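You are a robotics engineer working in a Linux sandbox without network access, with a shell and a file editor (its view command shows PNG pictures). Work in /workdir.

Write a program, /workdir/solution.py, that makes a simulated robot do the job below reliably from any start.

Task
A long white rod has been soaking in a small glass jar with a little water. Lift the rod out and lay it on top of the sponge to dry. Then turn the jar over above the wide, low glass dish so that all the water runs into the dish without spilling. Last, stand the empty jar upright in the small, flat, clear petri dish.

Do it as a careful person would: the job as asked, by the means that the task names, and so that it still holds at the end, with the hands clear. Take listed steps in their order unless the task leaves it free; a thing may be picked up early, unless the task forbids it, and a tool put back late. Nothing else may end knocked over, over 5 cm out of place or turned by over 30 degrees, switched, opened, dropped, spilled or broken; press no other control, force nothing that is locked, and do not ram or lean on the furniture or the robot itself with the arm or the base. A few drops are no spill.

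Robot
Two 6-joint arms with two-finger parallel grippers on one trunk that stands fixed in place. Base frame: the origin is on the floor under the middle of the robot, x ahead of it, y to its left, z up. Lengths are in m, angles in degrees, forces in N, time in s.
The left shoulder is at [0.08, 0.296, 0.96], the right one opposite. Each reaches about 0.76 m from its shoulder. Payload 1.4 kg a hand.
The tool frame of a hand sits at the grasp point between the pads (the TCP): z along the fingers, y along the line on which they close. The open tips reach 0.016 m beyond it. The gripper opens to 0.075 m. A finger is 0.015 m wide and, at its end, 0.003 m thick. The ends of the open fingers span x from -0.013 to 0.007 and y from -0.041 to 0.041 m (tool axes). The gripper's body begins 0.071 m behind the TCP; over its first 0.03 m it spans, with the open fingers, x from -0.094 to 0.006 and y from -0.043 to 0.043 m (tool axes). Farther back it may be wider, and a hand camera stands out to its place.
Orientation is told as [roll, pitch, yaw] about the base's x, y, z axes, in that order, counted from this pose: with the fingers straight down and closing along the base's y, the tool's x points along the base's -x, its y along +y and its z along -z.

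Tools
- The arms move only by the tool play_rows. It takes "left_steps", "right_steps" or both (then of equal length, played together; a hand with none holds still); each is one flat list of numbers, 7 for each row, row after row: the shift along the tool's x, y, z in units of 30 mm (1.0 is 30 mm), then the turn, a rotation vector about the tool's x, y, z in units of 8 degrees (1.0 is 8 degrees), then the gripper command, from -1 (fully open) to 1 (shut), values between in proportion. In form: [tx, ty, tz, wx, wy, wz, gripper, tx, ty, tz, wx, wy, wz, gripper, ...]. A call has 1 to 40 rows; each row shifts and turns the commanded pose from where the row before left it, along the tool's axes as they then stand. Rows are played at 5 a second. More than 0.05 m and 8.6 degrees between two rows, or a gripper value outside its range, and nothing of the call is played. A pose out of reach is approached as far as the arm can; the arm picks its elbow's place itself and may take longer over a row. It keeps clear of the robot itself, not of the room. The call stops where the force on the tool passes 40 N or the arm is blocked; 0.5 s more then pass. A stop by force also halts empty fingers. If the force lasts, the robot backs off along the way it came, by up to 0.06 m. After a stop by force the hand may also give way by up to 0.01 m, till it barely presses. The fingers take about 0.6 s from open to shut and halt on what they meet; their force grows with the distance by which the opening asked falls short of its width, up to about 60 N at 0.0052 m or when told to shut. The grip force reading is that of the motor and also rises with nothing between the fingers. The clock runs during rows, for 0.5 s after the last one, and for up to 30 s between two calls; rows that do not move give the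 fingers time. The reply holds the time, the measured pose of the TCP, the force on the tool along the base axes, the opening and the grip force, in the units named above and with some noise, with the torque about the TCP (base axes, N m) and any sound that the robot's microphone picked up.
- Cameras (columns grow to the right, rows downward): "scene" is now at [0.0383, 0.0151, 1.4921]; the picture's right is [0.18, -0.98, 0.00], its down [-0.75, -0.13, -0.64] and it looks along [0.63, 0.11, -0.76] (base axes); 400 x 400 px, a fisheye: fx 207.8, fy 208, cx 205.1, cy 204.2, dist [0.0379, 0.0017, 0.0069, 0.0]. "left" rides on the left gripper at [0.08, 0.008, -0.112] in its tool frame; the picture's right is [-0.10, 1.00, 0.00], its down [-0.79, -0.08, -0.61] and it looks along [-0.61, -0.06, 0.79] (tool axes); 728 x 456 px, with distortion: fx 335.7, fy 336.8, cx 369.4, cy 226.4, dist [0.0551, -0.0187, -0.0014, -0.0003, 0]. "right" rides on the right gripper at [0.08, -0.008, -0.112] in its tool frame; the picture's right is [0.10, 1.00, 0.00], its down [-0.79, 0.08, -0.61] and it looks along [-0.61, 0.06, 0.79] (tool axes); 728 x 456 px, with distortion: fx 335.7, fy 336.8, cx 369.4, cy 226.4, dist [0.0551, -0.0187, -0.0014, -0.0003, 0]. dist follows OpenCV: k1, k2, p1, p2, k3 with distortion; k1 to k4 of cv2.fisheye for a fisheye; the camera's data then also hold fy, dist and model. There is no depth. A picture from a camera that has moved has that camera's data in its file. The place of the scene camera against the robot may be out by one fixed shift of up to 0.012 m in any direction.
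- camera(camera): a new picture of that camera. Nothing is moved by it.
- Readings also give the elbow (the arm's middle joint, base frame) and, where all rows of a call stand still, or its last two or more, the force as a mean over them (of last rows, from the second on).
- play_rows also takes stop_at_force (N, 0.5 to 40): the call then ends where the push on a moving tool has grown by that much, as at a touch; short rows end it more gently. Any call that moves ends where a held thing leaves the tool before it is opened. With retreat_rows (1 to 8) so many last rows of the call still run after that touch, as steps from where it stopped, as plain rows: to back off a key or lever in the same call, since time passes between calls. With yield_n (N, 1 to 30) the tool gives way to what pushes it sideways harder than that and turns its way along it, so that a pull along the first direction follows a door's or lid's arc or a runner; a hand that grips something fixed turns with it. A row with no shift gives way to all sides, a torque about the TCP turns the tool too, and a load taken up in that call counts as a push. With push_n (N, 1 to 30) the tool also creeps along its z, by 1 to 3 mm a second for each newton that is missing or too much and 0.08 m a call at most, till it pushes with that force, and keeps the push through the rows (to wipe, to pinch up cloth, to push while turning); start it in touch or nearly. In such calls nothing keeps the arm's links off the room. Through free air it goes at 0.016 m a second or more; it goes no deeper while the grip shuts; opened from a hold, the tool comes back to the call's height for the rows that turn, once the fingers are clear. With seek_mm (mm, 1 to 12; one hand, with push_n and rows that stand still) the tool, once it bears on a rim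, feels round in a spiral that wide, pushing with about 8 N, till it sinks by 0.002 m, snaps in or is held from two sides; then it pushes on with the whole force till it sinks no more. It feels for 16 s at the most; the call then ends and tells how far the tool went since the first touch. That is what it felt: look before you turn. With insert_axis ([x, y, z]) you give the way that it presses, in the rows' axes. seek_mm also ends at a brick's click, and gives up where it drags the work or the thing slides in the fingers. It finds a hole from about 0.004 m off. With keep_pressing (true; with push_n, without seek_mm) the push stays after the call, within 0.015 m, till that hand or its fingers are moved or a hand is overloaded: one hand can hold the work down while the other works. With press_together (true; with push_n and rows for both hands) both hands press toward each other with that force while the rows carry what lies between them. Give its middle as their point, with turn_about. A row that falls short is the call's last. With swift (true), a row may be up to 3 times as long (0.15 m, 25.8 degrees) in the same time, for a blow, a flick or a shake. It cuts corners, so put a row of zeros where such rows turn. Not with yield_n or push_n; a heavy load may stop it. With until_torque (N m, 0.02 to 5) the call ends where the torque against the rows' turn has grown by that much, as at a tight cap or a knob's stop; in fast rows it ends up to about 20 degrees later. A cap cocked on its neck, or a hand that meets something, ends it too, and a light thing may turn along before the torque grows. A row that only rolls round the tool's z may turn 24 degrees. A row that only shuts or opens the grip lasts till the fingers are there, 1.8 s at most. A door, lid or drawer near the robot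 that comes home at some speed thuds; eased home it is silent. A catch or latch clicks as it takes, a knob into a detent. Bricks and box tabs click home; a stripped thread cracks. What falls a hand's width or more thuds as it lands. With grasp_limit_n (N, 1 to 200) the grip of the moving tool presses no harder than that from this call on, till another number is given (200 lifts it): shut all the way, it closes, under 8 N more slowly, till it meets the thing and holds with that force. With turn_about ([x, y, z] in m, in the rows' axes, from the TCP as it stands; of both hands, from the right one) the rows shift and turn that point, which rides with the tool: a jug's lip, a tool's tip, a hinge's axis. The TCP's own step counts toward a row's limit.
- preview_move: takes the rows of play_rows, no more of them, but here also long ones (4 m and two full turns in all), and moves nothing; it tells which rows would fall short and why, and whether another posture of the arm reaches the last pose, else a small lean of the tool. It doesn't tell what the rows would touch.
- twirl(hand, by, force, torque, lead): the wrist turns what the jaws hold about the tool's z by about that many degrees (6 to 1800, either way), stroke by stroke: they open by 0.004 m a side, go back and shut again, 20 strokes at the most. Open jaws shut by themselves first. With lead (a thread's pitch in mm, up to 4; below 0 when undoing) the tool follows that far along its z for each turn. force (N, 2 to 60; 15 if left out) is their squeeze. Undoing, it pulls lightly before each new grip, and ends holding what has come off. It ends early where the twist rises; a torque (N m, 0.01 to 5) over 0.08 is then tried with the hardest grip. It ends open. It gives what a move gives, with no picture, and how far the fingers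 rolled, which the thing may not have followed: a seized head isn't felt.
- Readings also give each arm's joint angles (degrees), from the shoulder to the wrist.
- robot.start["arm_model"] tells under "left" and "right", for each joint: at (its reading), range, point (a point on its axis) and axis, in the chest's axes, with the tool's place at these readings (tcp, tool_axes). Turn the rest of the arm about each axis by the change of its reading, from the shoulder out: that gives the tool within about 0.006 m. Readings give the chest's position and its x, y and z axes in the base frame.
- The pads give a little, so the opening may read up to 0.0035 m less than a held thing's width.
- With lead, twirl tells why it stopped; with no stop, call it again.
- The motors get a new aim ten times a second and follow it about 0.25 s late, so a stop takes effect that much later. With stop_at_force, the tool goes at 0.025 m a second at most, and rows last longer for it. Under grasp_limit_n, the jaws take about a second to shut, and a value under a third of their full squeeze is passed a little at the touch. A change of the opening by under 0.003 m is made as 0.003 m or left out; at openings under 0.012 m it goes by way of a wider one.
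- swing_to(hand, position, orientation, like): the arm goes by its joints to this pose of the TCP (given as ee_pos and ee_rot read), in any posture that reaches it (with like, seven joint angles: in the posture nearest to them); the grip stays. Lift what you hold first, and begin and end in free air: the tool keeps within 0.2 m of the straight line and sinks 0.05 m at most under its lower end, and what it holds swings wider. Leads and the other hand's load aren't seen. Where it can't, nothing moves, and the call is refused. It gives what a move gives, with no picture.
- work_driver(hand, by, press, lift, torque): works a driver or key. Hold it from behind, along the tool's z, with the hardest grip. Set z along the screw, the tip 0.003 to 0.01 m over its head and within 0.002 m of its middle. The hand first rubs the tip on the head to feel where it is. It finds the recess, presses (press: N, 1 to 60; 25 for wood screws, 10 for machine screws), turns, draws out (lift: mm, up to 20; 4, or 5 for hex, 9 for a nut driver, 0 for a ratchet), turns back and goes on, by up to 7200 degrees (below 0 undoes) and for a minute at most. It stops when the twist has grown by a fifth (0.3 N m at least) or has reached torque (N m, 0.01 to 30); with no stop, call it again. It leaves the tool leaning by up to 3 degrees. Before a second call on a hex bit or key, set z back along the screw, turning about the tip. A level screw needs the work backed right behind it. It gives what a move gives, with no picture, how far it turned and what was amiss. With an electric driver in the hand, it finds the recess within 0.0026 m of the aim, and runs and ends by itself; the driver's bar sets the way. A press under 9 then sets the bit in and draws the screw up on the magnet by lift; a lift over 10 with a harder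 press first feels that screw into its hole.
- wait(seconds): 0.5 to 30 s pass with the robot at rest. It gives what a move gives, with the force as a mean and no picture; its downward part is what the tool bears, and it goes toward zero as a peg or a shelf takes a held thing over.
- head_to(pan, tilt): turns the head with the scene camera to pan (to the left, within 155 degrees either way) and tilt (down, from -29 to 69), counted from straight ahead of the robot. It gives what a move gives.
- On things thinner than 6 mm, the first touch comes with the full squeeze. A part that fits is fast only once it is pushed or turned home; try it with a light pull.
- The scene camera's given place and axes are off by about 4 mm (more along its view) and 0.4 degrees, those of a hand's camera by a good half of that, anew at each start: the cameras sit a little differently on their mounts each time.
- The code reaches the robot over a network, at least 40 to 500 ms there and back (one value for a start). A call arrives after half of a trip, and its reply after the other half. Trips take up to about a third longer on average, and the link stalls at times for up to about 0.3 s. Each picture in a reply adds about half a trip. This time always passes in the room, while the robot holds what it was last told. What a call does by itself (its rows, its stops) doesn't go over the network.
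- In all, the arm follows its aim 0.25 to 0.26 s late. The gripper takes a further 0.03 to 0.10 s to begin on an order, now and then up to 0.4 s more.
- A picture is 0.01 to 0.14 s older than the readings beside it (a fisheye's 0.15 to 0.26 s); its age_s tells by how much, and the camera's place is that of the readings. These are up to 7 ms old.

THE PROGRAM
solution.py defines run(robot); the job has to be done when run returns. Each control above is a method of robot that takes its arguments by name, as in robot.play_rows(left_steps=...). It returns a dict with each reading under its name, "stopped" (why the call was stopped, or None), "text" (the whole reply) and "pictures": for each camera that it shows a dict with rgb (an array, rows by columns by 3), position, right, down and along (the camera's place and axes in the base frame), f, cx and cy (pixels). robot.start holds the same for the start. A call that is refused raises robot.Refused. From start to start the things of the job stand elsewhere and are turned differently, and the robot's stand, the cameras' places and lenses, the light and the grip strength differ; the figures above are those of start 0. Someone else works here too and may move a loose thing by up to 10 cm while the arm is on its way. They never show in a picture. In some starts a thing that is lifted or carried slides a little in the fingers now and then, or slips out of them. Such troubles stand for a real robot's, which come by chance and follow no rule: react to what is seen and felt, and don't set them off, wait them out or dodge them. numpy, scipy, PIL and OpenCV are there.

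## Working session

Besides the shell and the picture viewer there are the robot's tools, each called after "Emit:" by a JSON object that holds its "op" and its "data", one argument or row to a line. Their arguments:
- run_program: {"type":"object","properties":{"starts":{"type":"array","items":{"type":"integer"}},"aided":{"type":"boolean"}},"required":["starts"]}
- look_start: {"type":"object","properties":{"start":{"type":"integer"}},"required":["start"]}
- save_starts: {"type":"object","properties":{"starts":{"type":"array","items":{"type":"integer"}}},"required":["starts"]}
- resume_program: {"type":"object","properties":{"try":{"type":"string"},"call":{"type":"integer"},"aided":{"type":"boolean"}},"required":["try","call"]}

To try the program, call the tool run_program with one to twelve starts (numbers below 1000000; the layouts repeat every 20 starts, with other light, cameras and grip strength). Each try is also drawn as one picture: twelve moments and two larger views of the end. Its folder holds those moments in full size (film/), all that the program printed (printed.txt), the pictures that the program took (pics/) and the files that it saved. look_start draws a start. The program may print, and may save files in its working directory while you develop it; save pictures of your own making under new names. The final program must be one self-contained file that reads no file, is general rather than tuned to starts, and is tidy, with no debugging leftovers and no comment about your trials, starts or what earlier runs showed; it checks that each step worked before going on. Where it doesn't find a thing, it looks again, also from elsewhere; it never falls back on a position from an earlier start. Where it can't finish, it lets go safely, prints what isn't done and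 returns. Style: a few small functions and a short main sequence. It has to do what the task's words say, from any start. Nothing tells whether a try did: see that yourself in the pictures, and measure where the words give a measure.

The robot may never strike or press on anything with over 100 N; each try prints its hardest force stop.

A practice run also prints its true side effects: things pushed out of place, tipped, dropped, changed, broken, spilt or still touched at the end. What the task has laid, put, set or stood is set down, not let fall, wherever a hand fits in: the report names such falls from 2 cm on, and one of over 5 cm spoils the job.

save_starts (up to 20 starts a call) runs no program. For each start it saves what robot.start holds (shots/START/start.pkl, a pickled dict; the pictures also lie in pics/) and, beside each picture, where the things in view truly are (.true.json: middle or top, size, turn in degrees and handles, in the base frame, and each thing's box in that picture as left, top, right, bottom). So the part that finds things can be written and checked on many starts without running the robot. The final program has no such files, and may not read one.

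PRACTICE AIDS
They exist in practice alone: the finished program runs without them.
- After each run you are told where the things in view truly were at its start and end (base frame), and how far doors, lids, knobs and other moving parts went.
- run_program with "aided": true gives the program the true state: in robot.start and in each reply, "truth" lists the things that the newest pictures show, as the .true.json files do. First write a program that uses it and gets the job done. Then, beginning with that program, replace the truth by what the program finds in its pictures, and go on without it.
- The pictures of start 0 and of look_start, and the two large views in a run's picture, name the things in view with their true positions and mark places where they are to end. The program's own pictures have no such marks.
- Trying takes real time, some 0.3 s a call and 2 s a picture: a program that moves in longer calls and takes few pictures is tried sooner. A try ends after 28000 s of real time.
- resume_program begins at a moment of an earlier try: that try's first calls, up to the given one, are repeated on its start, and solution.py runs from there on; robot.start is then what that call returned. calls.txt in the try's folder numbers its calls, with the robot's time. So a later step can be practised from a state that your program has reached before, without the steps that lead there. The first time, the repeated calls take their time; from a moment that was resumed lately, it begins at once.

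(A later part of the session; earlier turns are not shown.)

```bash
cd /workdir/dev; cat p5_job.py
```

```text
# ---------------------------------------------------------------- looking

# to the left of the place looked at, back from it and above it
VIEWPOINTS = [(0, 0.2, 0.23), (-0.12, 0.27, 0.25), (0.14, 0.27, 0.25), (0, 0.32, 0.28)]
# the places to look at for a thing whose own place isn't known
TOUR = [(0.55, -0.17), (0.55, 0.12), (0.7, -0.1), (0.43, -0.2), (0.43, 0.1), (0.65, -0.32)]


def scan(arm):
    """Follow the larger things with the head's camera; those that it shows in their places."""
    picture = arm.robot.camera(camera="scene")["pictures"]["scene"]
    view = View("scene", picture, partial(nudged, (np.array(picture["position"]), np.eye(3))))
    centres, radii = arm.balls(arm.q[None], arm.gap, NOTHING)
    view.hide(centres[0], radii)
    names = [name for name in ("sponge", "dish", "jar") if name != arm.holding]
    return [name for name in names if arm.world.locate(view, name, roam=True, shown=0.5)]


def survey(arm, name):
    """A picture of the hand's camera for a look at one thing; the others in it show the arm's error."""
    view = arm.view()
    for other in ("sponge", "dish", "petri dish", "jar"):
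        if other != name and other in arm.world.known and arm.world.is_in_view(view, other):
            arm.world.locate(view, other)
    return view


def lookout(arm, xy, aside, back, height):
    """A pose from which the hand's camera sees a place below the fingers."""
    xy = xy + aside * level(arm.toward(xy) + np.pi / 2)[:2]
    azimuth = arm.toward(xy)
    poses = [(at(xy, height) - (back + more) * level(azimuth), facing(azimuth, (54 - 90 * more) * DEG))
             for more in sorted(np.arange(-0.1, 0.3, 0.02), key=abs)]
    return next((pose for pose in poses if arm.reaches(pose)), None)


def look(arm, name, viewpoint):
    """Whether a picture from that viewpoint bears out a thing's believed place; if not, it may give a new one."""
    pose = lookout(arm, arm.world[name][:2], *viewpoint)
    if not pose:
        return False
    if not arm.holding:
        arm.open()
    arm.travel(pose)
    scan(arm)
    return arm.world.locate(survey(arm, name), name, roam=True)


def tour(world, name):
    """Where else a thing may be."""
    if name == "rod on table":
        return [world["sponge"][:2], world["jar"][:2], *TOUR]
    return [] if name in ROD_PLACES else TOUR


def spot(arm, name):
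    """Look for a thing until two pictures agree on its place: from all viewpoints, then along its tour."""
    world, places = arm.world, tour(arm.world, name)
    if (name in world.known or not places) and any(look(arm, name, viewpoint) for viewpoint in VIEWPOINTS):
        return True
    for place in places:
        world.known.discard(name)
        world[name] = *place, *world[name][2:]
        look(arm, name, VIEWPOINTS[0])
        if name in world.known and any(look(arm, name, viewpoint) for viewpoint in VIEWPOINTS[1:]):
            return True
    world.known.discard(name)
    return False


def find(arm, *names):
    for name in names:
        need(spot(arm, name), "the %s wasn't found" % name)


def look_again(arm, name):
    """Look for a thing from elsewhere and come back, unless it has moved."""
    before, here = arm.world[name], arm.pose(arm.goal)
    find(arm, name)
    need(arm.world.is_near(name, before), "the %s has moved" % name)
    arm.travel(here, speed=0.1)


def confirm(arm, name, shown=0.7):
    """Make sure that a thing is where it was believed to be, if that place is in view."""
    view = survey(arm, name)
    if arm.world.is_in_view(view, name) and not arm.world.locate(view, name, shown=shown):
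        look_again(arm, name)


def find_rod(arm):
    """Which of its three places the rod is in; where it was last known to be is tried first."""
    for name in sorted(ROD_PLACES, key=lambda name: name not in arm.world.known):
        if spot(arm, name):
            return name
    raise Trouble("the rod wasn't found")


def gauge_jar(arm):
    """See how the jar sits in the fingers, but for its height; its own frame stands in for the room."""
    view, outline = arm.view(), partial(held_jar_outline, arm.hold[0][2])
    view.carrier = partial(nudged, placed(at(np.zeros(2)), np.eye(3), arm.hold))
    mean, cov = np.zeros(8), np.diag([0.002, 0.002, 0.003, 0.7 * DEG, 3 * DEG, 0.1 * DEG, 1e-5, 1e-5]) ** 2
    guess, score = search(view, outline, mean, cov, shown=1.0)
    trust = np.interp(score, [0.35, 0.6], [0, 1])
    arm.hold = nudged(arm.hold, trust * refine(view, outline, guess, mean, cov)[0][:6] * [1, 1, 0, 1, 1, 1])


# ---------------------------------------------------------------- the rod

def best(options):
    """Of tuples that begin with a merit, the one with the highest, or None."""
    return max(options, key=lambda option: option[0], default=None)


def rod_frame(along, spin):
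    """Axes with x along the rod and, if there is no spin about it, z on its upper side."""
    return Rotation.from_euler("ZYX", [bearing(along), -np.arcsin(along[2]), spin]).as_matrix()


def rod_grasps(arm, name):
    """Merit, pose and hold of the ways to pinch the rod: near its top in the jar, else from above."""
    middle, along = rod_axis(name, arm.world[name])
    if name == "rod in jar":
        ways = itertools.product([-1], [0.028 - ROD_HALF], [0.0], range(-45, 46, 15), range(-180, 180, 6))
    else:
        ways = itertools.product([-1, 1], [-0.07, -0.035, 0, 0.035, 0.07], [0.011], range(-45, 46, 15), range(-30, 31, 10))
    for end, offset, shy, slant, spin in ways:
        axes = turn([0, slant * DEG, 0]) @ np.diag([1.0, -1.0, -1.0])
        hold = np.array([offset, 0, 0]) - shy * axes[:, 2], axes
        pose = placed(middle, rod_frame(end * along, spin * DEG), hold)
        if arm.reaches(pose, backed(pose, 0.06)):
            room = arm.room([pose, backed(pose, 0.03)], arm.world.posts(name), 0.026)
            if room > -0.006:
                yield 100 * min(room, 0.01) - abs(arm.readings([pose])[0, 4]) - abs(slant) * DEG, pose, hold


def take_rod(arm):
    name = next(name for name in ROD_PLACES if name in arm.world.known)
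    for approach in (arm.travel, arm.reach):
        plan = best(rod_grasps(arm, name))
        need(plan, "the rod can't be reached", Impasse)
        approach(backed(plan[1], 0.06))
        arm.settle(0.003)
        confirm(arm, name)
    _, pose, hold = best(rod_grasps(arm, name)) or plan
    arm.open(0.026)
    arm.reach(pose)
    arm.grasp("rod", hold, 2 * ROD_R)
    way = way_out_of_jar(arm) if name == "rod in jar" else [raised(pose, 0.05)]
    arm.way_back = name, arm.world[name], way[::-1] + [raised(pose, 0.004)]
    arm.move(*way, speed=0.08)


def way_out_of_jar(arm):
    """Poses that lead the rod's lower end straight to the middle of the jar's mouth and above it."""
    (pos, axes), goal = arm.pose(arm.q), at(arm.world["jar"], JAR_H + 0.04)
    tip = ([ROD_HALF, 0, 0] - arm.hold[0]) @ arm.hold[1]
    ends = [facing(bearing(axes[:, 2]), pitch * DEG) for pitch in range(-45, 46, 5)]
    end = min((end for end in ends if arm.reaches((goal - end @ tip, end))), key=lambda end: end[2] @ tip, default=axes)
    return [(p - a @ tip, a) for p, a in line((pos + axes @ tip, axes), (goal, end))]


def put_rod_back(arm):
    """Return the rod by the way it came; the jar may have moved since."""
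    name, place, way = arm.way_back
    if name == "rod in jar":
        find(arm, "jar")
    way = [(pos + at(arm.world[name]) - at(place), axes) for pos, axes in way]
    arm.travel(way[0])
    arm.move(*way, speed=0.05)
    release_rod(arm, way[-1])
    arm.world.known.add(name)


def over(pose, point):
    """The pose turned alike whose fingers point at a point from above the jar's height."""
    return point + 0.01 * pose[1][:, 0] + 0.11 * pose[1][:, 2] / pose[1][2, 2], pose[1]


def rod_layings(arm, point):
    """Merit and axes of the ways to lay the rod there; it should leave the hand room at the jar later."""
    world = arm.world
    later = [placed(at(world[name]), turn(arm.toward(world[name]) * UP), jar_hold(32 * DEG, 0.065))
             for name in ("jar", "petri dish")]
    later += [backed(pose, 0.04) for pose in later]
    table, *posts = world.posts("sponge")
    for azimuth in np.arange(0, 360, 10) * DEG:
        rod = rod_posts(point, level(azimuth))
        free = clearance(at(np.array(rod), point[2] - TABLE), ROD_R, posts + [(*world["petri dish"], PETRI_R, JAR_H)])
        merit = 60 * min(arm.room(later, rod, OPEN), 0.025) + 0.3 * abs(np.cos(azimuth - world["sponge"][2]))
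        for spin in np.arange(-45, 46, 5) * DEG:
            frame = rod_frame(level(azimuth), spin)
            pose = placed(point, frame, arm.hold)
            if pose[1][2, 2] < -0.55 and arm.reaches(pose, over(pose, point)):
                room = min(free, arm.room([pose], posts, 0.03), arm.room([pose], [table], 0.03) + 0.02)
                if room > 0.005:
                    yield merit + 100 * min(room, 0.025) - abs(spin) - 0.5 * abs(arm.readings([pose])[0, 4]), frame


def lay_rod(arm):
    world = arm.world
    scan(arm)

    def top():
        return at(world["sponge"], SPONGE_H + ROD_R)
    plan = best(rod_layings(arm, top()))
    need(plan, "the sponge can't be reached", Impasse)
    frame = plan[1]
    arm.travel(over(placed(top(), frame, arm.hold), top()))
    confirm(arm, "sponge", shown=0.5)
    arm.move(raised(placed(top(), frame, arm.hold), 0.1), speed=0.08)
    arm.reach(raised(placed(top(), frame, arm.hold), 0.025), speed=0.08)
    confirm(arm, "sponge", shown=0.3)
    release_rod(arm, raised(placed(top(), frame, arm.hold), 0.005))
    world.put("rod on sponge", [0, 0, 0, 0, bearing(frame[:, 0])], doubt=0.6)


def release_rod(arm, pose):
    """Let go just above the rod's bed: a rod that is pressed down shoves the sponge aside."""
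    arm.reach(pose, speed=0.03)
    arm.open(0.014)
    arm.open(0.03)
    arm.move(backed(pose, 0.04), raised(backed(pose, 0.04), 0.05), speed=0.08)


# ---------------------------------------------------------------- the jar

HOLD_HEIGHTS = (0.045, 0.055, 0.065, 0.07, 0.075, 0.085, 0.09, 0.096)
# the hand's roll, pitch and swing in degrees, and its room over the dish in mm
POUR = np.array([(0, 30, 0, 40), (25, 25, 0, 40), (50, 20, 0, 45), (72, 15, 0, 30), (87, 15, 0, 30), (101, 15, 0, 33),
                 (111, 13, 0, 45), (111, -2, 0, 45), (118, -15, 20, 40), (129, -27, 32, 40)]) * [DEG, DEG, DEG, 0.001]


def jar_hold(pitch, height):
    axes = facing(0, pitch)
    return height * UP, axes


def jar_stance(arm, point, hold, slack=0.0):
    """Merit (nearly the room) and axes of the best way in and out for a hand on a jar that stands there.
    The arm may fall short of it by slack."""
    options, point = [(-1.0, None)], point - slack * level(arm.toward(point))
    for swing in np.arange(-30, 31, 5) * DEG:
        frame = turn((arm.toward(point) + swing) * UP)
        way = [backed(placed(point, frame, hold), back) for back in (0, 0.03, 0.06)]
        if arm.reaches(*way, raised(way[0], 0.02), margin=DEG):
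            options.append((min(arm.room(way, arm.world.posts("jar"), OPEN), 0.016) - 0.008 * abs(swing), frame))
    return best(options)


def jar_foot(world):
    return at(world["jar"], world["jar"][2])


def petri_floor(world):
    return at(world["petri dish"], PETRI_FLOOR)


def jar_grasps(arm, foot, only_to_shift=False):
    """Merit, hold and axes of the ways to take the jar from there for its next step.
    A low hold leaves it way to slide and the fingers dry."""
    world = arm.world
    pours = world.jar_is_full and not only_to_shift
    pitches = [*np.arange(19, 41, 1.5)] + ([] if pours else [46, 52, 60])
    for pitch, height in itertools.product(np.radians(pitches), HOLD_HEIGHTS[:5] if pours else HOLD_HEIGHTS):
        hold = jar_hold(pitch, height)
        here, frame = jar_stance(arm, foot, hold)
        if here > (0.002 if pours else -0.002):
            there = jar_stance(arm, petri_floor(world), hold, slack=-0.002)[0]
            if only_to_shift or (pour_path(arm, hold) if pours else there > -0.002):
                yield here + 0.6 * max(there, 0) - 0.4 * height - 0.01 * abs(pitch - 34 * DEG), hold, frame


def is_handy(arm, foot):
    """Whether either arm could take the jar from there for its next step."""
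    return any(jar_grasps(arm, foot)) or any(jar_grasps(arm.other, foot))


def take_jar(arm):
    world = arm.world
    find(arm, "jar")
    plan = best(jar_grasps(arm, jar_foot(world), only_to_shift=not is_handy(arm, jar_foot(world))))
    need(plan, "the jar can't be taken to its next place", Impasse)
    _, hold, frame = plan
    for approach, back in ((arm.travel, 0.09), (arm.reach, 0.05)):
        approach(backed(placed(jar_foot(world), frame, hold), back))
        arm.settle(0.003)
        confirm(arm, "jar")
    pose = placed(jar_foot(world), frame, hold)
    arm.reach(backed(pose, 0.045))
    arm.reach(pose, speed=0.04)
    arm.grasp("jar", hold, 2 * JAR_R)
    lift_jar(arm)
    if has_slid(arm):
        set_down(arm, pose)
        release_jar(arm, world["jar"][2])
        raise Trouble("the jar has slid in the fingers")


def lift_jar(arm):
    pose = arm.pose(arm.goal)
    arm.bear(FULL_JAR if arm.world.jar_is_full else EMPTY_JAR)
    arm.move(*line(pose, raised(pose, SPONGE_H + 0.025)), speed=0.05)


def has_slid(arm):
    """The fingers close a little further when the jar slides far between their pads."""
    return arm.gap < min(arm.first_gap, 2 * JAR_R - PADS_GIVE) - 0.00015


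def check_grip(arm):
    need(not has_slid(arm), "the jar has slid in the fingers", Impasse)


def pour_pose(arm, hold, roll, pitch, swing, room, short):
    """The pose for a stage of the pour with the jar's lip that far short of the dish's middle.
    It allows for a jar that has slid unnoticed from a low hold."""
    azimuth, slid = arm.toward(arm.world["dish"]), raised(hold, max(0.07 - hold[0][2], 0))
    lip = at(arm.world["dish"], 0.2) - short * level(azimuth) - 0.015 * level(azimuth + np.pi / 2)
    axes = facing(azimuth + swing, pitch, -roll)
    frame = axes @ hold[1].T
    downhill = unit(frame[:, 2] * frame[2, 2] - UP)
    pose = placed(lip - JAR_H * frame[:, 2] - JAR_R * np.sin(roll) * downhill, frame, slid)
    cargo = np.vstack([cargo_balls("jar", hold), cargo_balls("jar", slid)])
    for _ in range(4):
        pose = raised(pose, room - arm.room([pose], arm.world.posts("jar"), 2 * JAR_R, cargo))
    return pose


def pour_path(arm, hold):
    """The poses of the pour, as near the dish's middle as the arm gets; none if that isn't near enough."""
    def nearest(stage, least, most):
        poses = (pour_pose(arm, hold, *stage, short) for short in np.arange(least, most + 0.001, 0.01))
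        return next((pose for pose in poses if arm.reaches(pose, margin=DEG)), None)
    for short in np.arange(0, 0.061, 0.01):
        path = [nearest(stage, short, short) for stage in POUR[3:8]]
        if all(path):
            path = [nearest(stage, short, 0.2) for stage in POUR[:3]] + path
            return all(path) and path + [pose for pose in (nearest(stage, short, 0.06) for stage in POUR[8:]) if pose]
    return None


def pour(arm):
    world, dish, path = arm.world, arm.world["dish"], pour_path(arm, arm.hold)

    def check():
        check_grip(arm)
        need(world.is_near("dish", dish), "the dish has moved")
    need(path, "the dish can't be reached", Impasse)
    check()
    arm.travel(backed(raised(path[0], 0.03), 0.05), speed=0.1)
    if "dish" not in scan(arm) and world.is_near("dish", dish):
        look_again(arm, "dish")
    check()
    try:
        arm.move(*path[:3], spin=20 * DEG)
        arm.settle(0.006)
        scan(arm)
        check()
        arm.move(*path[3:7], spin=10.5 * DEG, load=EMPTY_JAR)
        arm.move(*path[7:], spin=20 * DEG)
        arm.robot.wait(seconds=2)
        world.jar_is_full = (arm.pose(arm.q)[1] @ arm.hold[1].T)[2, 2] > np.cos(100 * DEG)
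    finally:
        stage = np.argmin([np.linalg.norm(q - arm.goal) for q in arm.readings(path)])
        arm.move(*path[stage::-1])


def hover(arm, point, frame):
    """Bring the jar above a point, high enough for one that has slid down to its rim."""
    arm.travel(raised(placed(point, frame, arm.hold), JAR_H - arm.hold[0][2] + 0.03), speed=0.1)
    arm.settle(0.002)
    gauge_jar(arm)


def lower(arm, pose, low):
    """Lower the jar in steps to that height above a pose, unless it lands: the soft arm then stays behind.
    Returns the height that it got to."""
    start = arm.pose(arm.goal)[0][2] - pose[0][2]
    for height in np.linspace(start, low, max(int((start - low) / 0.008), 0) + 2)[1:]:
        arm.move(raised(pose, height), speed=0.03)
        if arm.height_over(pose) > height + 0.008:
            return arm.height_over(pose)
    return low


def set_down(arm, pose):
    """Lower the jar, give off its weight and press lightly: the soft arm then sinks, unless the jar stands.
    Returns how far above the pose it stands."""
    height, weight = lower(arm, pose, 0.0), arm.load
    for _ in range(6):
        arm.move(raised(pose, height), speed=0.015)
        before = arm.height_over(pose)
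        arm.bear(-1.0)
        height = arm.height_over(pose)
        if before - height < 0.01:
            arm.bear(0.0)
            return height
        arm.bear(weight)
    raise Trouble("the jar didn't come to stand")


def release_jar(arm, floor):
    pos, axes = arm.pose(arm.q)
    arm.open()
    arm.world["jar"] = *(pos - axes @ arm.hold[1].T @ arm.hold[0])[:2], floor
    arm.world.put("jar", arm.world["jar"], doubt=0.2)
    arm.move(*line((pos, axes), backed((pos, axes), 0.08)), speed=0.06)


def stand_jar(arm):
    """A jar that lands early has slid or is on the petri dish's rim; it is taken afresh. The allowance
    grows from time to time, since the arm may also misread its height."""
    world = arm.world

    def target():
        return petri_floor(world) + 0.002 * frame[:, 0]  # the loaded hand droops toward the robot
    find(arm, "petri dish")
    room, frame = jar_stance(arm, petri_floor(world), arm.hold, slack=0.006)
    need(room > -0.006, "the petri dish can't be reached", Impasse)
    hover(arm, target(), frame)
    lower(arm, placed(target(), frame, arm.hold), 0.025)
    world.locate(survey(arm, "petri dish"), "petri dish", shown=0.4)
    if set_down(arm, placed(target(), frame, arm.hold)) > 0.006 + 0.002 * world.early_landings:
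        world.early_landings += 1
        lift_jar(arm)
        raise Impasse("the jar didn't get down to the petri dish's floor")
    release_jar(arm, PETRI_FLOOR)


# ---------------------------------------------------------------- the job

def free_spots(world):
    """Points of the table between the jar's last place and the other things, the nearest first."""
    home = world["jar"][:2]
    others = [world[name][:2] for name in ("sponge", "petri dish", "dish") if name in world.known]
    spots = [home] + [home + share * (other - home) for share in (0.2, 0.35, 0.5, 0.65) for other in others]
    return [at(xy) for xy in spots if clearance(at(xy, 0.005)[None], JAR_R, world.posts("jar")[1:]) > 0.01] or [at(home)]


def put_jar_by(arm):
    plans = [(*jar_stance(arm, point, arm.hold, slack=0.01), point) for point in free_spots(arm.world)]
    _, frame, point = next((plan for plan in plans if plan[0] > -0.003 and is_handy(arm, plan[2])), best(plans))
    need(frame is not None, "there is no free spot for the jar")
    hover(arm, point, frame)
    set_down(arm, placed(point, frame, arm.hold))
    release_jar(arm, 0.0)


def let_go(arm):
    """Set down whatever is held."""
    if arm.holding:
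        {"rod": put_rod_back, "jar": put_jar_by}[arm.holding](arm)


def park(arm):
    arm.open()
    arm.travel((ARM_BASE[arm.side] + [0.22, 0, 0.14], facing(0, 55 * DEG)))


def rod_is_drying(arm):
    return not arm.holding and find_rod(arm) == "rod on sponge"


def dry_rod(arm):
    if not arm.holding:
        take_rod(arm)
    lay_rod(arm)


def jar_is_empty(arm):
    return not arm.world.jar_is_full


def empty_jar(arm):
    if not arm.holding:
        take_jar(arm)
    pour(arm)
    check_grip(arm)
    if jar_stance(arm, petri_floor(arm.world), arm.hold, slack=0.002)[0] < 0.002:
        let_go(arm)  # the petri dish takes another hold


def jar_is_in_petri_dish(arm):
    if arm.holding:
        return False
    find(arm, "petri dish", "jar")
    return np.linalg.norm(arm.world["jar"][:2] - arm.world["petri dish"]) < PETRI_R - JAR_R + 0.003


def put_jar_in_petri_dish(arm):
    if not arm.holding:
        take_jar(arm)
    stand_jar(arm)


def start_afresh(arms):
    """Put down what is held, to take it anew; with nothing held, leave the work to the other arm."""
    if arms[0].holding:
        let_go(arms[0])
    else:
        park(arms[0])
        arms.reverse()


def achieve(arms, is_done, act):
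    """Act until the check passes."""
    complaint = None
    for attempts_left in range(12, -1, -1):
        try:
            if isinstance(complaint, Impasse):
                start_afresh(arms)
            if is_done(arms[0]):
                return
            if attempts_left:
                act(arms[0])
                complaint = "it didn't hold"
        except Trouble as trouble:
            complaint = trouble
    raise Trouble(complaint)


STEPS = [("lay the rod on the sponge", rod_is_drying, dry_rod),
         ("empty the jar into the wide dish", jar_is_empty, empty_jar),
         ("stand the jar in the petri dish", jar_is_in_petri_dish, put_jar_in_petri_dish),
         ("see that the rod still lies on the sponge", rod_is_drying, dry_rod)]


def run(robot):
    world = World()
    arms = [Arm(robot, world, side) for side in ("right", "left")]
    arms[0].other, arms[1].other = arms[1], arms[0]
    left_to_do = list(STEPS)
    try:
        robot.head_to(pan=0, tilt=45)
        scan(arms[0])
        find(arms[0], "sponge", "petri dish", "dish", "jar")
        while left_to_do:
            achieve(arms, *left_to_do[0][1:])
            left_to_do.pop(0)
    except (Trouble, robot.Refused) as trouble:
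        print("Not done: %s (%s)." % ("; ".join(step[0] for step in left_to_do), trouble))
    try:
        let_go(arms[0])
        park(arms[0])
    except (Trouble, robot.Refused) as trouble:
        print("The hand isn't clear: %s." % trouble)
```

```bash
cd /workdir/dev; cat p1_geo.py p4_arm.py
```

```text
"""Lay the rod on the sponge, empty the jar into the wide dish, stand the jar in the petri dish.

The arm's readings are some degrees off, so every picture is matched against the known
shapes of the things; a Kalman filter learns their places and the arm's error together.
Lengths are in m; angles are in radians unless a name or a docstring says degrees.
"""
import itertools
from collections import namedtuple
from functools import partial

import cv2
import numpy as np
from scipy.ndimage import map_coordinates
from scipy.optimize import least_squares
from scipy.spatial.transform import Rotation

DEG = np.pi / 180
UP = np.array([0.0, 0.0, 1.0])

TABLE = 0.88
JAR_R, JAR_H, JAR_FLOOR, WALL = 0.033, 0.110, 0.008, 0.003
DISH_R, DISH_H, DISH_FLOOR = 0.100, 0.085, 0.004
PETRI_R, PETRI_H, PETRI_FLOOR = 0.044, 0.014, 0.004
SPONGE_HALF, SPONGE_H, SCOURER = np.array([0.046, 0.031]), 0.032, 0.007
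ROD_R, ROD_HALF, ROD_LEAN = 0.004, 0.100, 26 * DEG
FULL_JAR, EMPTY_JAR = 2.3, 1.9  # weights in N

ARM_BASE = {"left": np.array([0.06, 0.3, 0.96]), "right": np.array([0.06, -0.3, 0.96])}
SHOULDER, UPPER_ARM, FOREARM, FOREARM_BEND, WRIST = 0.02, 0.264, 0.2522, 13.76 * DEG, 0.074
WRIST_TO_TCP = np.array([0.044, 0.0, 0.1663])
JOINT_LOW = np.array([-140, -85, 28, -83, -83, -117]) * DEG  # the arm gives way if told to straighten its elbow
JOINT_HIGH = np.array([140, 115, 170, 83, 83, 117]) * DEG
STIFFNESS = np.array([80.0, 75.0, 75.0, 9.5, 9.5, 9.5])
FRICTION = np.array([0.1, 0.7, 0.45, 0.55, 0.25, 0.2]) * DEG
OPEN, PADS_GIVE = 0.075, 0.0035
FINGERS_DOWN = np.diag([-1.0, 1.0, -1.0])


class Trouble(Exception):
    """A step didn't work."""


class Impasse(Trouble):
    """A step can't be done by this arm or with this hold."""


def need(condition, complaint, kind=Trouble):
    if not condition:
        raise kind(complaint)


# ---------------------------------------------------------------- geometry
# A pose is the place and the axes of the TCP; a hold is such a pose in a held thing's own frame.

def vec(*parts):
    """Stack broadcastable components along a new last axis."""
    return np.stack(np.broadcast_arrays(*parts), -1)


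def unit(v):
    return v / (np.linalg.norm(v, axis=-1, keepdims=True) + 1e-12)


def level(azimuth):
    return vec(np.cos(azimuth), np.sin(azimuth), 0.0)


def bearing(v):
    return np.arctan2(v[..., 1], v[..., 0])


def at(xy, height=0.0):
    """The point at that height above a place on the table."""
    return vec(xy[..., 0], xy[..., 1], TABLE + height)


def turn(rotvec):
    return Rotation.from_rotvec(rotvec).as_matrix()


def facing(azimuth, pitch, roll=0.0):
    """Tool axes with the fingers toward azimuth, pitched down from level, then rolled."""
    return Rotation.from_euler("ZYZ", vec(azimuth, pitch + np.pi / 2, roll)).as_matrix()


def placed(point, frame, hold):
    """The pose for a hold on a thing that is at that point with those axes."""
    return point + frame @ hold[0], frame @ hold[1]


def raised(pose, height):
    return pose[0] + height * UP, pose[1]


def backed(pose, distance):
    return pose[0] - distance * pose[1][:, 2], pose[1]


def nudged(pose, errors):
    """The pose shifted by the first three errors and turned by the last three."""
    return pose[0] + errors[..., :3], turn(errors[..., 3:]) @ pose[1]


def line(start, end, count=4):
    """Poses along the straight way from one pose to another."""
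    twist = Rotation.from_matrix(end[1] @ start[1].T).as_rotvec()
    return [(start[0] + t * (end[0] - start[0]), turn(t * twist) @ start[1]) for t in np.linspace(0, 1, count + 1)[1:]]


def arm_points(side, q):
    """Shoulder, elbow, wrist hinge and wrist centre for joint angles q."""
    out = level(q[..., 0])
    fore = q[..., 1] + q[..., 2] - np.pi / 2
    points = [ARM_BASE[side] + SHOULDER * out]
    for length, pitch in ((UPPER_ARM, q[..., 1] - np.pi / 2), (FOREARM, fore - FOREARM_BEND),
                          (WRIST, fore + q[..., 3])):
        points.append(points[-1] + length * (np.cos(pitch)[..., None] * out - np.sin(pitch)[..., None] * UP))
    return points


def tool_pose(side, q):
    """Place and axes of the TCP for joint angles q."""
    axes = facing(q[..., 0], q[..., 1:4].sum(-1) - np.pi / 2)
    axes = axes @ Rotation.from_euler("XZ", vec(-q[..., 4], q[..., 5])).as_matrix()
    return arm_points(side, q)[-1] + axes @ WRIST_TO_TCP, axes


def joints(side, pos, axes):
    """Joint angles for a pose of the TCP; the arm is stretched where the pose is too far."""
    wrist = pos - axes @ WRIST_TO_TCP - ARM_BASE[side]
    azimuth, fingers = bearing(wrist), axes[:, 2]
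    out, across = level(azimuth), level(azimuth + np.pi / 2)
    pitch = np.arctan2(-fingers[2], fingers @ out)
    ahead, above = wrist @ out - SHOULDER - WRIST * np.cos(pitch), wrist[2] + WRIST * np.sin(pitch)
    span = np.hypot(ahead, above)
    inner = [np.arccos(np.clip((a * a + span * span - b * b) / (2 * a * span), -1, 1))
             for a, b in ((UPPER_ARM, FOREARM), (FOREARM, UPPER_ARM))]
    shoulder = np.pi / 2 - np.arctan2(above, ahead) - inner[0]
    elbow = inner[0] + inner[1] + FOREARM_BEND
    unrolled = facing(azimuth, pitch)[:, 0]
    roll = np.arctan2(axes[:, 0] @ np.cross(fingers, unrolled), axes[:, 0] @ unrolled)
    return np.array([azimuth, shoulder, elbow, pitch + np.pi / 2 - shoulder - elbow,
                     np.arcsin(np.clip(fingers @ across, -1, 1)), roll])


def within_limits(q):
    """Joint angles that the arm can take steadily; it falls short of too far a pose without sinking."""
    lack = np.maximum(JOINT_LOW[2] + 3 * DEG - q[..., 2:3], 0)
    return np.clip(q + lack * [0, -0.5, 1, -0.5, 0, 0], JOINT_LOW, JOINT_HIGH)


# ---------------------------------------------------------------- the arm

NOTHING = np.zeros((0, 4))


def hand_balls(gap):
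    """Balls (x, y, z, radius) in tool axes that cover the gripper and its camera."""
    balls = [(-0.044, 0, -0.125, 0.036), (-0.044, 0, -0.166, 0.038), (0.09, 0, -0.125, 0.02), (0.04, 0, -0.125, 0.012)]
    for side in (-1, 1):
        y = gap / 2
        balls += [(-0.002, side * (y + 0.002), 0.006, 0.01), (-0.008, side * (y + 0.004), -0.022, 0.017),
                  (-0.002, side * (y + 0.008), -0.056, 0.017), (-0.04, side * (y + 0.008), -0.06, 0.017),
                  (-0.015, side * 0.025, -0.087, 0.025), (-0.072, side * 0.025, -0.087, 0.025)]
    return np.array(balls)


def cargo_balls(name, hold):
    """Balls in tool axes that outline the rod or the jar in that hold."""
    if name == "rod":
        points, radius = vec(np.linspace(-ROD_HALF, ROD_HALF, 11), 0.0, 0.0), ROD_R
    else:
        ring = JAR_R * level(np.arange(12) * np.pi / 6)
        points, radius = np.vstack([ring, ring + JAR_H * UP]), 0.0
    return np.c_[(points - hold[0]) @ hold[1], [radius] * len(points)]


def clearance(centres, radii, posts):
    """For each row of balls, their least gap to any of the upright cylinders."""
    posts = np.array(posts)
    aside = np.linalg.norm(centres[..., None, :2] - posts[:, :2], axis=-1) - posts[:, 2]
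    above = centres[..., None, 2] - TABLE - posts[:, 3]
    gaps = np.hypot(np.maximum(aside, 0), np.maximum(above, 0)) + np.minimum(np.maximum(aside, above), 0)
    return (gaps.min(-1) - radii).min(-1)


def sag(side, q):
    """How far each joint gives way under one newton of load."""
    pos = tool_pose(side, q)[0]
    levers = [((pos - point) * level(q[..., 0])).sum(-1) for point in arm_points(side, q)[:3]]
    return vec(0, *levers, 0, 0) / STIFFNESS


class Arm:
    """Moves one arm to true poses, allowing for its error and for its soft joints."""

    def __init__(self, robot, world, side):
        self.robot, self.world, self.side = robot, world, side
        self.note(robot.start)
        self.aim = self.goal = self.home = self.last_viewed = self.q
        self.trim, self.load, self.opening = np.zeros(6), 0.0, OPEN
        self.holding = self.hold = self.first_gap = self.way_back = self.other = None

    def note(self, reply):
        axes = Rotation.from_euler("xyz", reply[self.side + "_ee_rot"], degrees=True).as_matrix() @ FINGERS_DOWN
        self.q = joints(self.side, np.array(reply[self.side + "_ee_pos"]), axes)
        self.gap = reply[self.side + "_finger_gap"]

    def zeroing(self, errors):
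        """The shift by which the tool's place is read right in the home posture, whatever the joints' errors."""
        return tool_pose(self.side, self.home)[0] - tool_pose(self.side, self.home + errors)[0]

    def pose(self, q, errors=None):
        """Where the tool truly is when the joints read q."""
        errors = self.world[self.side] if errors is None else errors
        pos, axes = tool_pose(self.side, q + errors)
        return pos + self.zeroing(errors), axes

    def readings(self, poses):
        """What the joints read when the tool truly is at these poses."""
        errors = self.world[self.side]
        shift = self.zeroing(errors)
        return np.array([joints(self.side, pos - shift, axes) for pos, axes in poses]) - errors

    def height_over(self, pose):
        return self.pose(self.q)[0][2] - pose[0][2]

    def toward(self, point):
        return bearing(point[:2] - ARM_BASE[self.side][:2])

    def reaches(self, *poses, margin=2 * DEG):
        """Whether the joints stay that far from their ends in these poses."""
        q = self.readings(poses)
        q = np.vstack([q, q + self.world[self.side] * [0, 0, 0, 1, 1, 1]])
        return min((q - JOINT_LOW).min(), (JOINT_HIGH - q).min()) > margin

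    def cargo(self):
        """Balls for what is held; the jar may slide down until the fingers are at its rim."""
        if self.holding == "jar":
            return np.vstack([cargo_balls("jar", raised(self.hold, slide)) for slide in (0, JAR_H - self.hold[0][2])])
        return cargo_balls("rod", self.hold) if self.holding else NOTHING

    def balls(self, readings, gap, cargo):
        """Centres, for each row of readings, and radii of balls that cover forearm, hand and cargo."""
        (pos, axes), (_, elbow, hinge, _) = self.pose(readings), arm_points(self.side, readings)
        hand = np.vstack([hand_balls(gap), cargo])
        centres = pos[:, None] + hand[:, :3] @ axes.transpose(0, 2, 1)
        return np.concatenate([centres, stroke(hinge, elbow, 6)], 1), np.r_[hand[:, 3], [0.045] * 6]

    def room(self, poses, posts, gap, cargo=NOTHING):
        return clearance(*self.balls(self.readings(poses), gap, cargo), posts).min()

    def play(self, path, load=None):
        """Follow a path of joint readings, one a row, while the load changes to a new value."""
        loads = np.linspace(self.load, self.load if load is None else load, len(path))
        path, loads = np.vstack([path] + [path[-1]] * 4), np.r_[loads, [loads[-1]] * 4]
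        lead = np.clip(2 * (path - np.vstack([self.q, self.q, path[:-2]])), -FRICTION, FRICTION)
        aims = path + lead + self.trim - loads[:, None] * sag(self.side, path)
        aims = np.clip(aims, JOINT_LOW - 2 * DEG, JOINT_HIGH + DEG)
        pos, axes = tool_pose(self.side, np.vstack([self.aim, aims]))
        shifts = np.einsum("nji,nj->ni", axes[:-1], np.diff(pos, axis=0)) / 0.03
        turns = Rotation.from_matrix(axes[:-1].transpose(0, 2, 1) @ axes[1:]).as_rotvec(degrees=True) / 8
        rows = np.c_[shifts, turns, [1 - 2 * self.opening / OPEN] * len(path)]
        for part in np.array_split(np.arange(len(rows)), -(-len(rows) // 40)):
            reply = self.robot.play_rows(**{self.side + "_steps": rows[part].ravel().tolist()})
            self.note(reply)
            self.aim, self.goal, self.load = aims[part[-1]], path[part[-1]], loads[part[-1]]
            self.mind(reply["stopped"] or ("out of reach" if "out of reach" in reply["text"] else ""), len(part))

    def mind(self, stop, last_row):
        """React to a call that was stopped, or in which the held thing was lost."""
        if self.holding and self.gap < {"rod": ROD_R / 2, "jar": 1.75 * JAR_R}[self.holding]:
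            stop, self.holding, self.load = "the %s slipped out" % self.holding, None, 0.0
        if self.load and "blocked" in stop and "row %d " % last_row in stop:
            self.renew_aim()  # at full stretch the sag under a load is taken for a block
        elif stop:
            self.goal, self.trim = within_limits(self.q), np.zeros(6)
            self.aim = self.goal - self.load * sag(self.side, self.goal)
            self.renew_aim()
            raise Trouble("the %s arm stopped: %s" % (self.side, stop))

    def renew_aim(self):
        """After a stop the commanded pose isn't known; set it anew."""
        pos, axes = tool_pose(self.side, self.aim)
        angles = Rotation.from_matrix(axes @ FINGERS_DOWN).as_euler("xyz", degrees=True)
        self.note(self.robot.swing_to(hand=self.side, position=pos.tolist(), orientation=angles.tolist()))

    def timed(self, knots, speed=0.15, spin=30 * DEG):
        """A path through joint readings that eases in and out."""
        knots = np.vstack([self.goal, within_limits(np.array(knots))])
        fine = np.vstack([np.linspace(a, b, 10, endpoint=False) for a, b in zip(knots, knots[1:])] + [knots[-1]])
        pos, axes = tool_pose(self.side, fine)
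        angles = Rotation.from_matrix(axes[:-1].transpose(0, 2, 1) @ axes[1:]).magnitude()
        lengths = np.linalg.norm(np.diff(pos, axis=0), axis=1)
        times = np.r_[0, np.cumsum(np.maximum(lengths / speed, angles / spin) + 1e-6)]
        steps = np.r_[0.3, 0.7, np.ones(int(times[-1] * 5)), 0.7, 0.3]
        ticks = np.cumsum(steps) / steps.sum() * times[-1]
        return np.array([np.interp(ticks, times, column) for column in fine.T]).T

    def move(self, *poses, load=None, **pace):
        self.play(self.timed(self.readings(poses), **pace), load)

    def travel(self, pose, **pace):
        """Go to a pose, rising as far as it takes to keep clear of the things on the way."""
        def cost(path):
            gaps = clearance(*self.balls(path, self.gap, self.cargo()), self.world.posts())
            return (np.maximum(0.035 - gaps, 0) ** 2).sum() + 1e-5 * len(path)
        end, rises = self.readings([pose])[0], np.outer([0, 6, 12, 18, 26], [0, -DEG, 0, DEG, 0, 0])
        self.play(min((self.timed([self.goal + a, end + b, end], **pace) for a in rises for b in rises), key=cost))

    def settle(self, within=0.0015):
        """Correct the aim until the tool is where it was last sent."""
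        for _ in range(4):
            pos, axes = tool_pose(self.side, np.array([self.goal, self.q]))
            twist = Rotation.from_matrix(axes[0].T @ axes[1]).magnitude()
            if np.linalg.norm((pos[0] - pos[1]) * [1, 1, 0.5]) < within and twist < max(1.2 * DEG, 8 * within):
                break
            self.trim = np.clip(self.trim + 0.5 * (self.goal - self.q), -2 * DEG, 2 * DEG)
            self.play([self.goal])

    def reach(self, pose, within=0.0015, speed=0.05):
        """Go straight to a pose near by and settle there."""
        self.move(*line(self.pose(self.goal), pose), speed=speed)
        self.settle(within)

    def bear(self, load):
        """Take up or give off a load without moving."""
        if load != self.load:
            self.play([self.goal] * 6, load)

    def open(self, opening=OPEN):
        self.holding = None
        if opening != self.opening:
            self.opening = opening
            self.play([self.goal])

    def grasp(self, name, hold, width):
        self.open(0.0)
        need(-0.006 < self.gap - width < 0.002, "the fingers missed the " + name)
        self.holding, self.hold, self.first_gap = name, hold, self.gap
        self.world.known -= set(ROD_PLACES) if name == "rod" else {name}

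    def view(self):
        """A picture of the hand's camera; the arm's error may have changed with its posture."""
        drift = 0.15 * DEG + 0.01 * np.linalg.norm(self.q - self.last_viewed)
        self.world.loosen(self.side, drift * np.array([0.5, 0.6, 0.8, 1, 1, 1]))
        self.last_viewed = self.q
        picture = self.robot.camera(camera=self.side)["pictures"][self.side]
        view = View(self.side, picture, partial(self.pose, self.q))
        if self.holding == "rod":
            (pos, axes), balls = tool_pose(self.side, self.q), self.cargo()
            view.hide(pos + np.linspace(balls[0, :3], balls[-1, :3], 60) @ axes.T, 1.8 * ROD_R)
        return view
```

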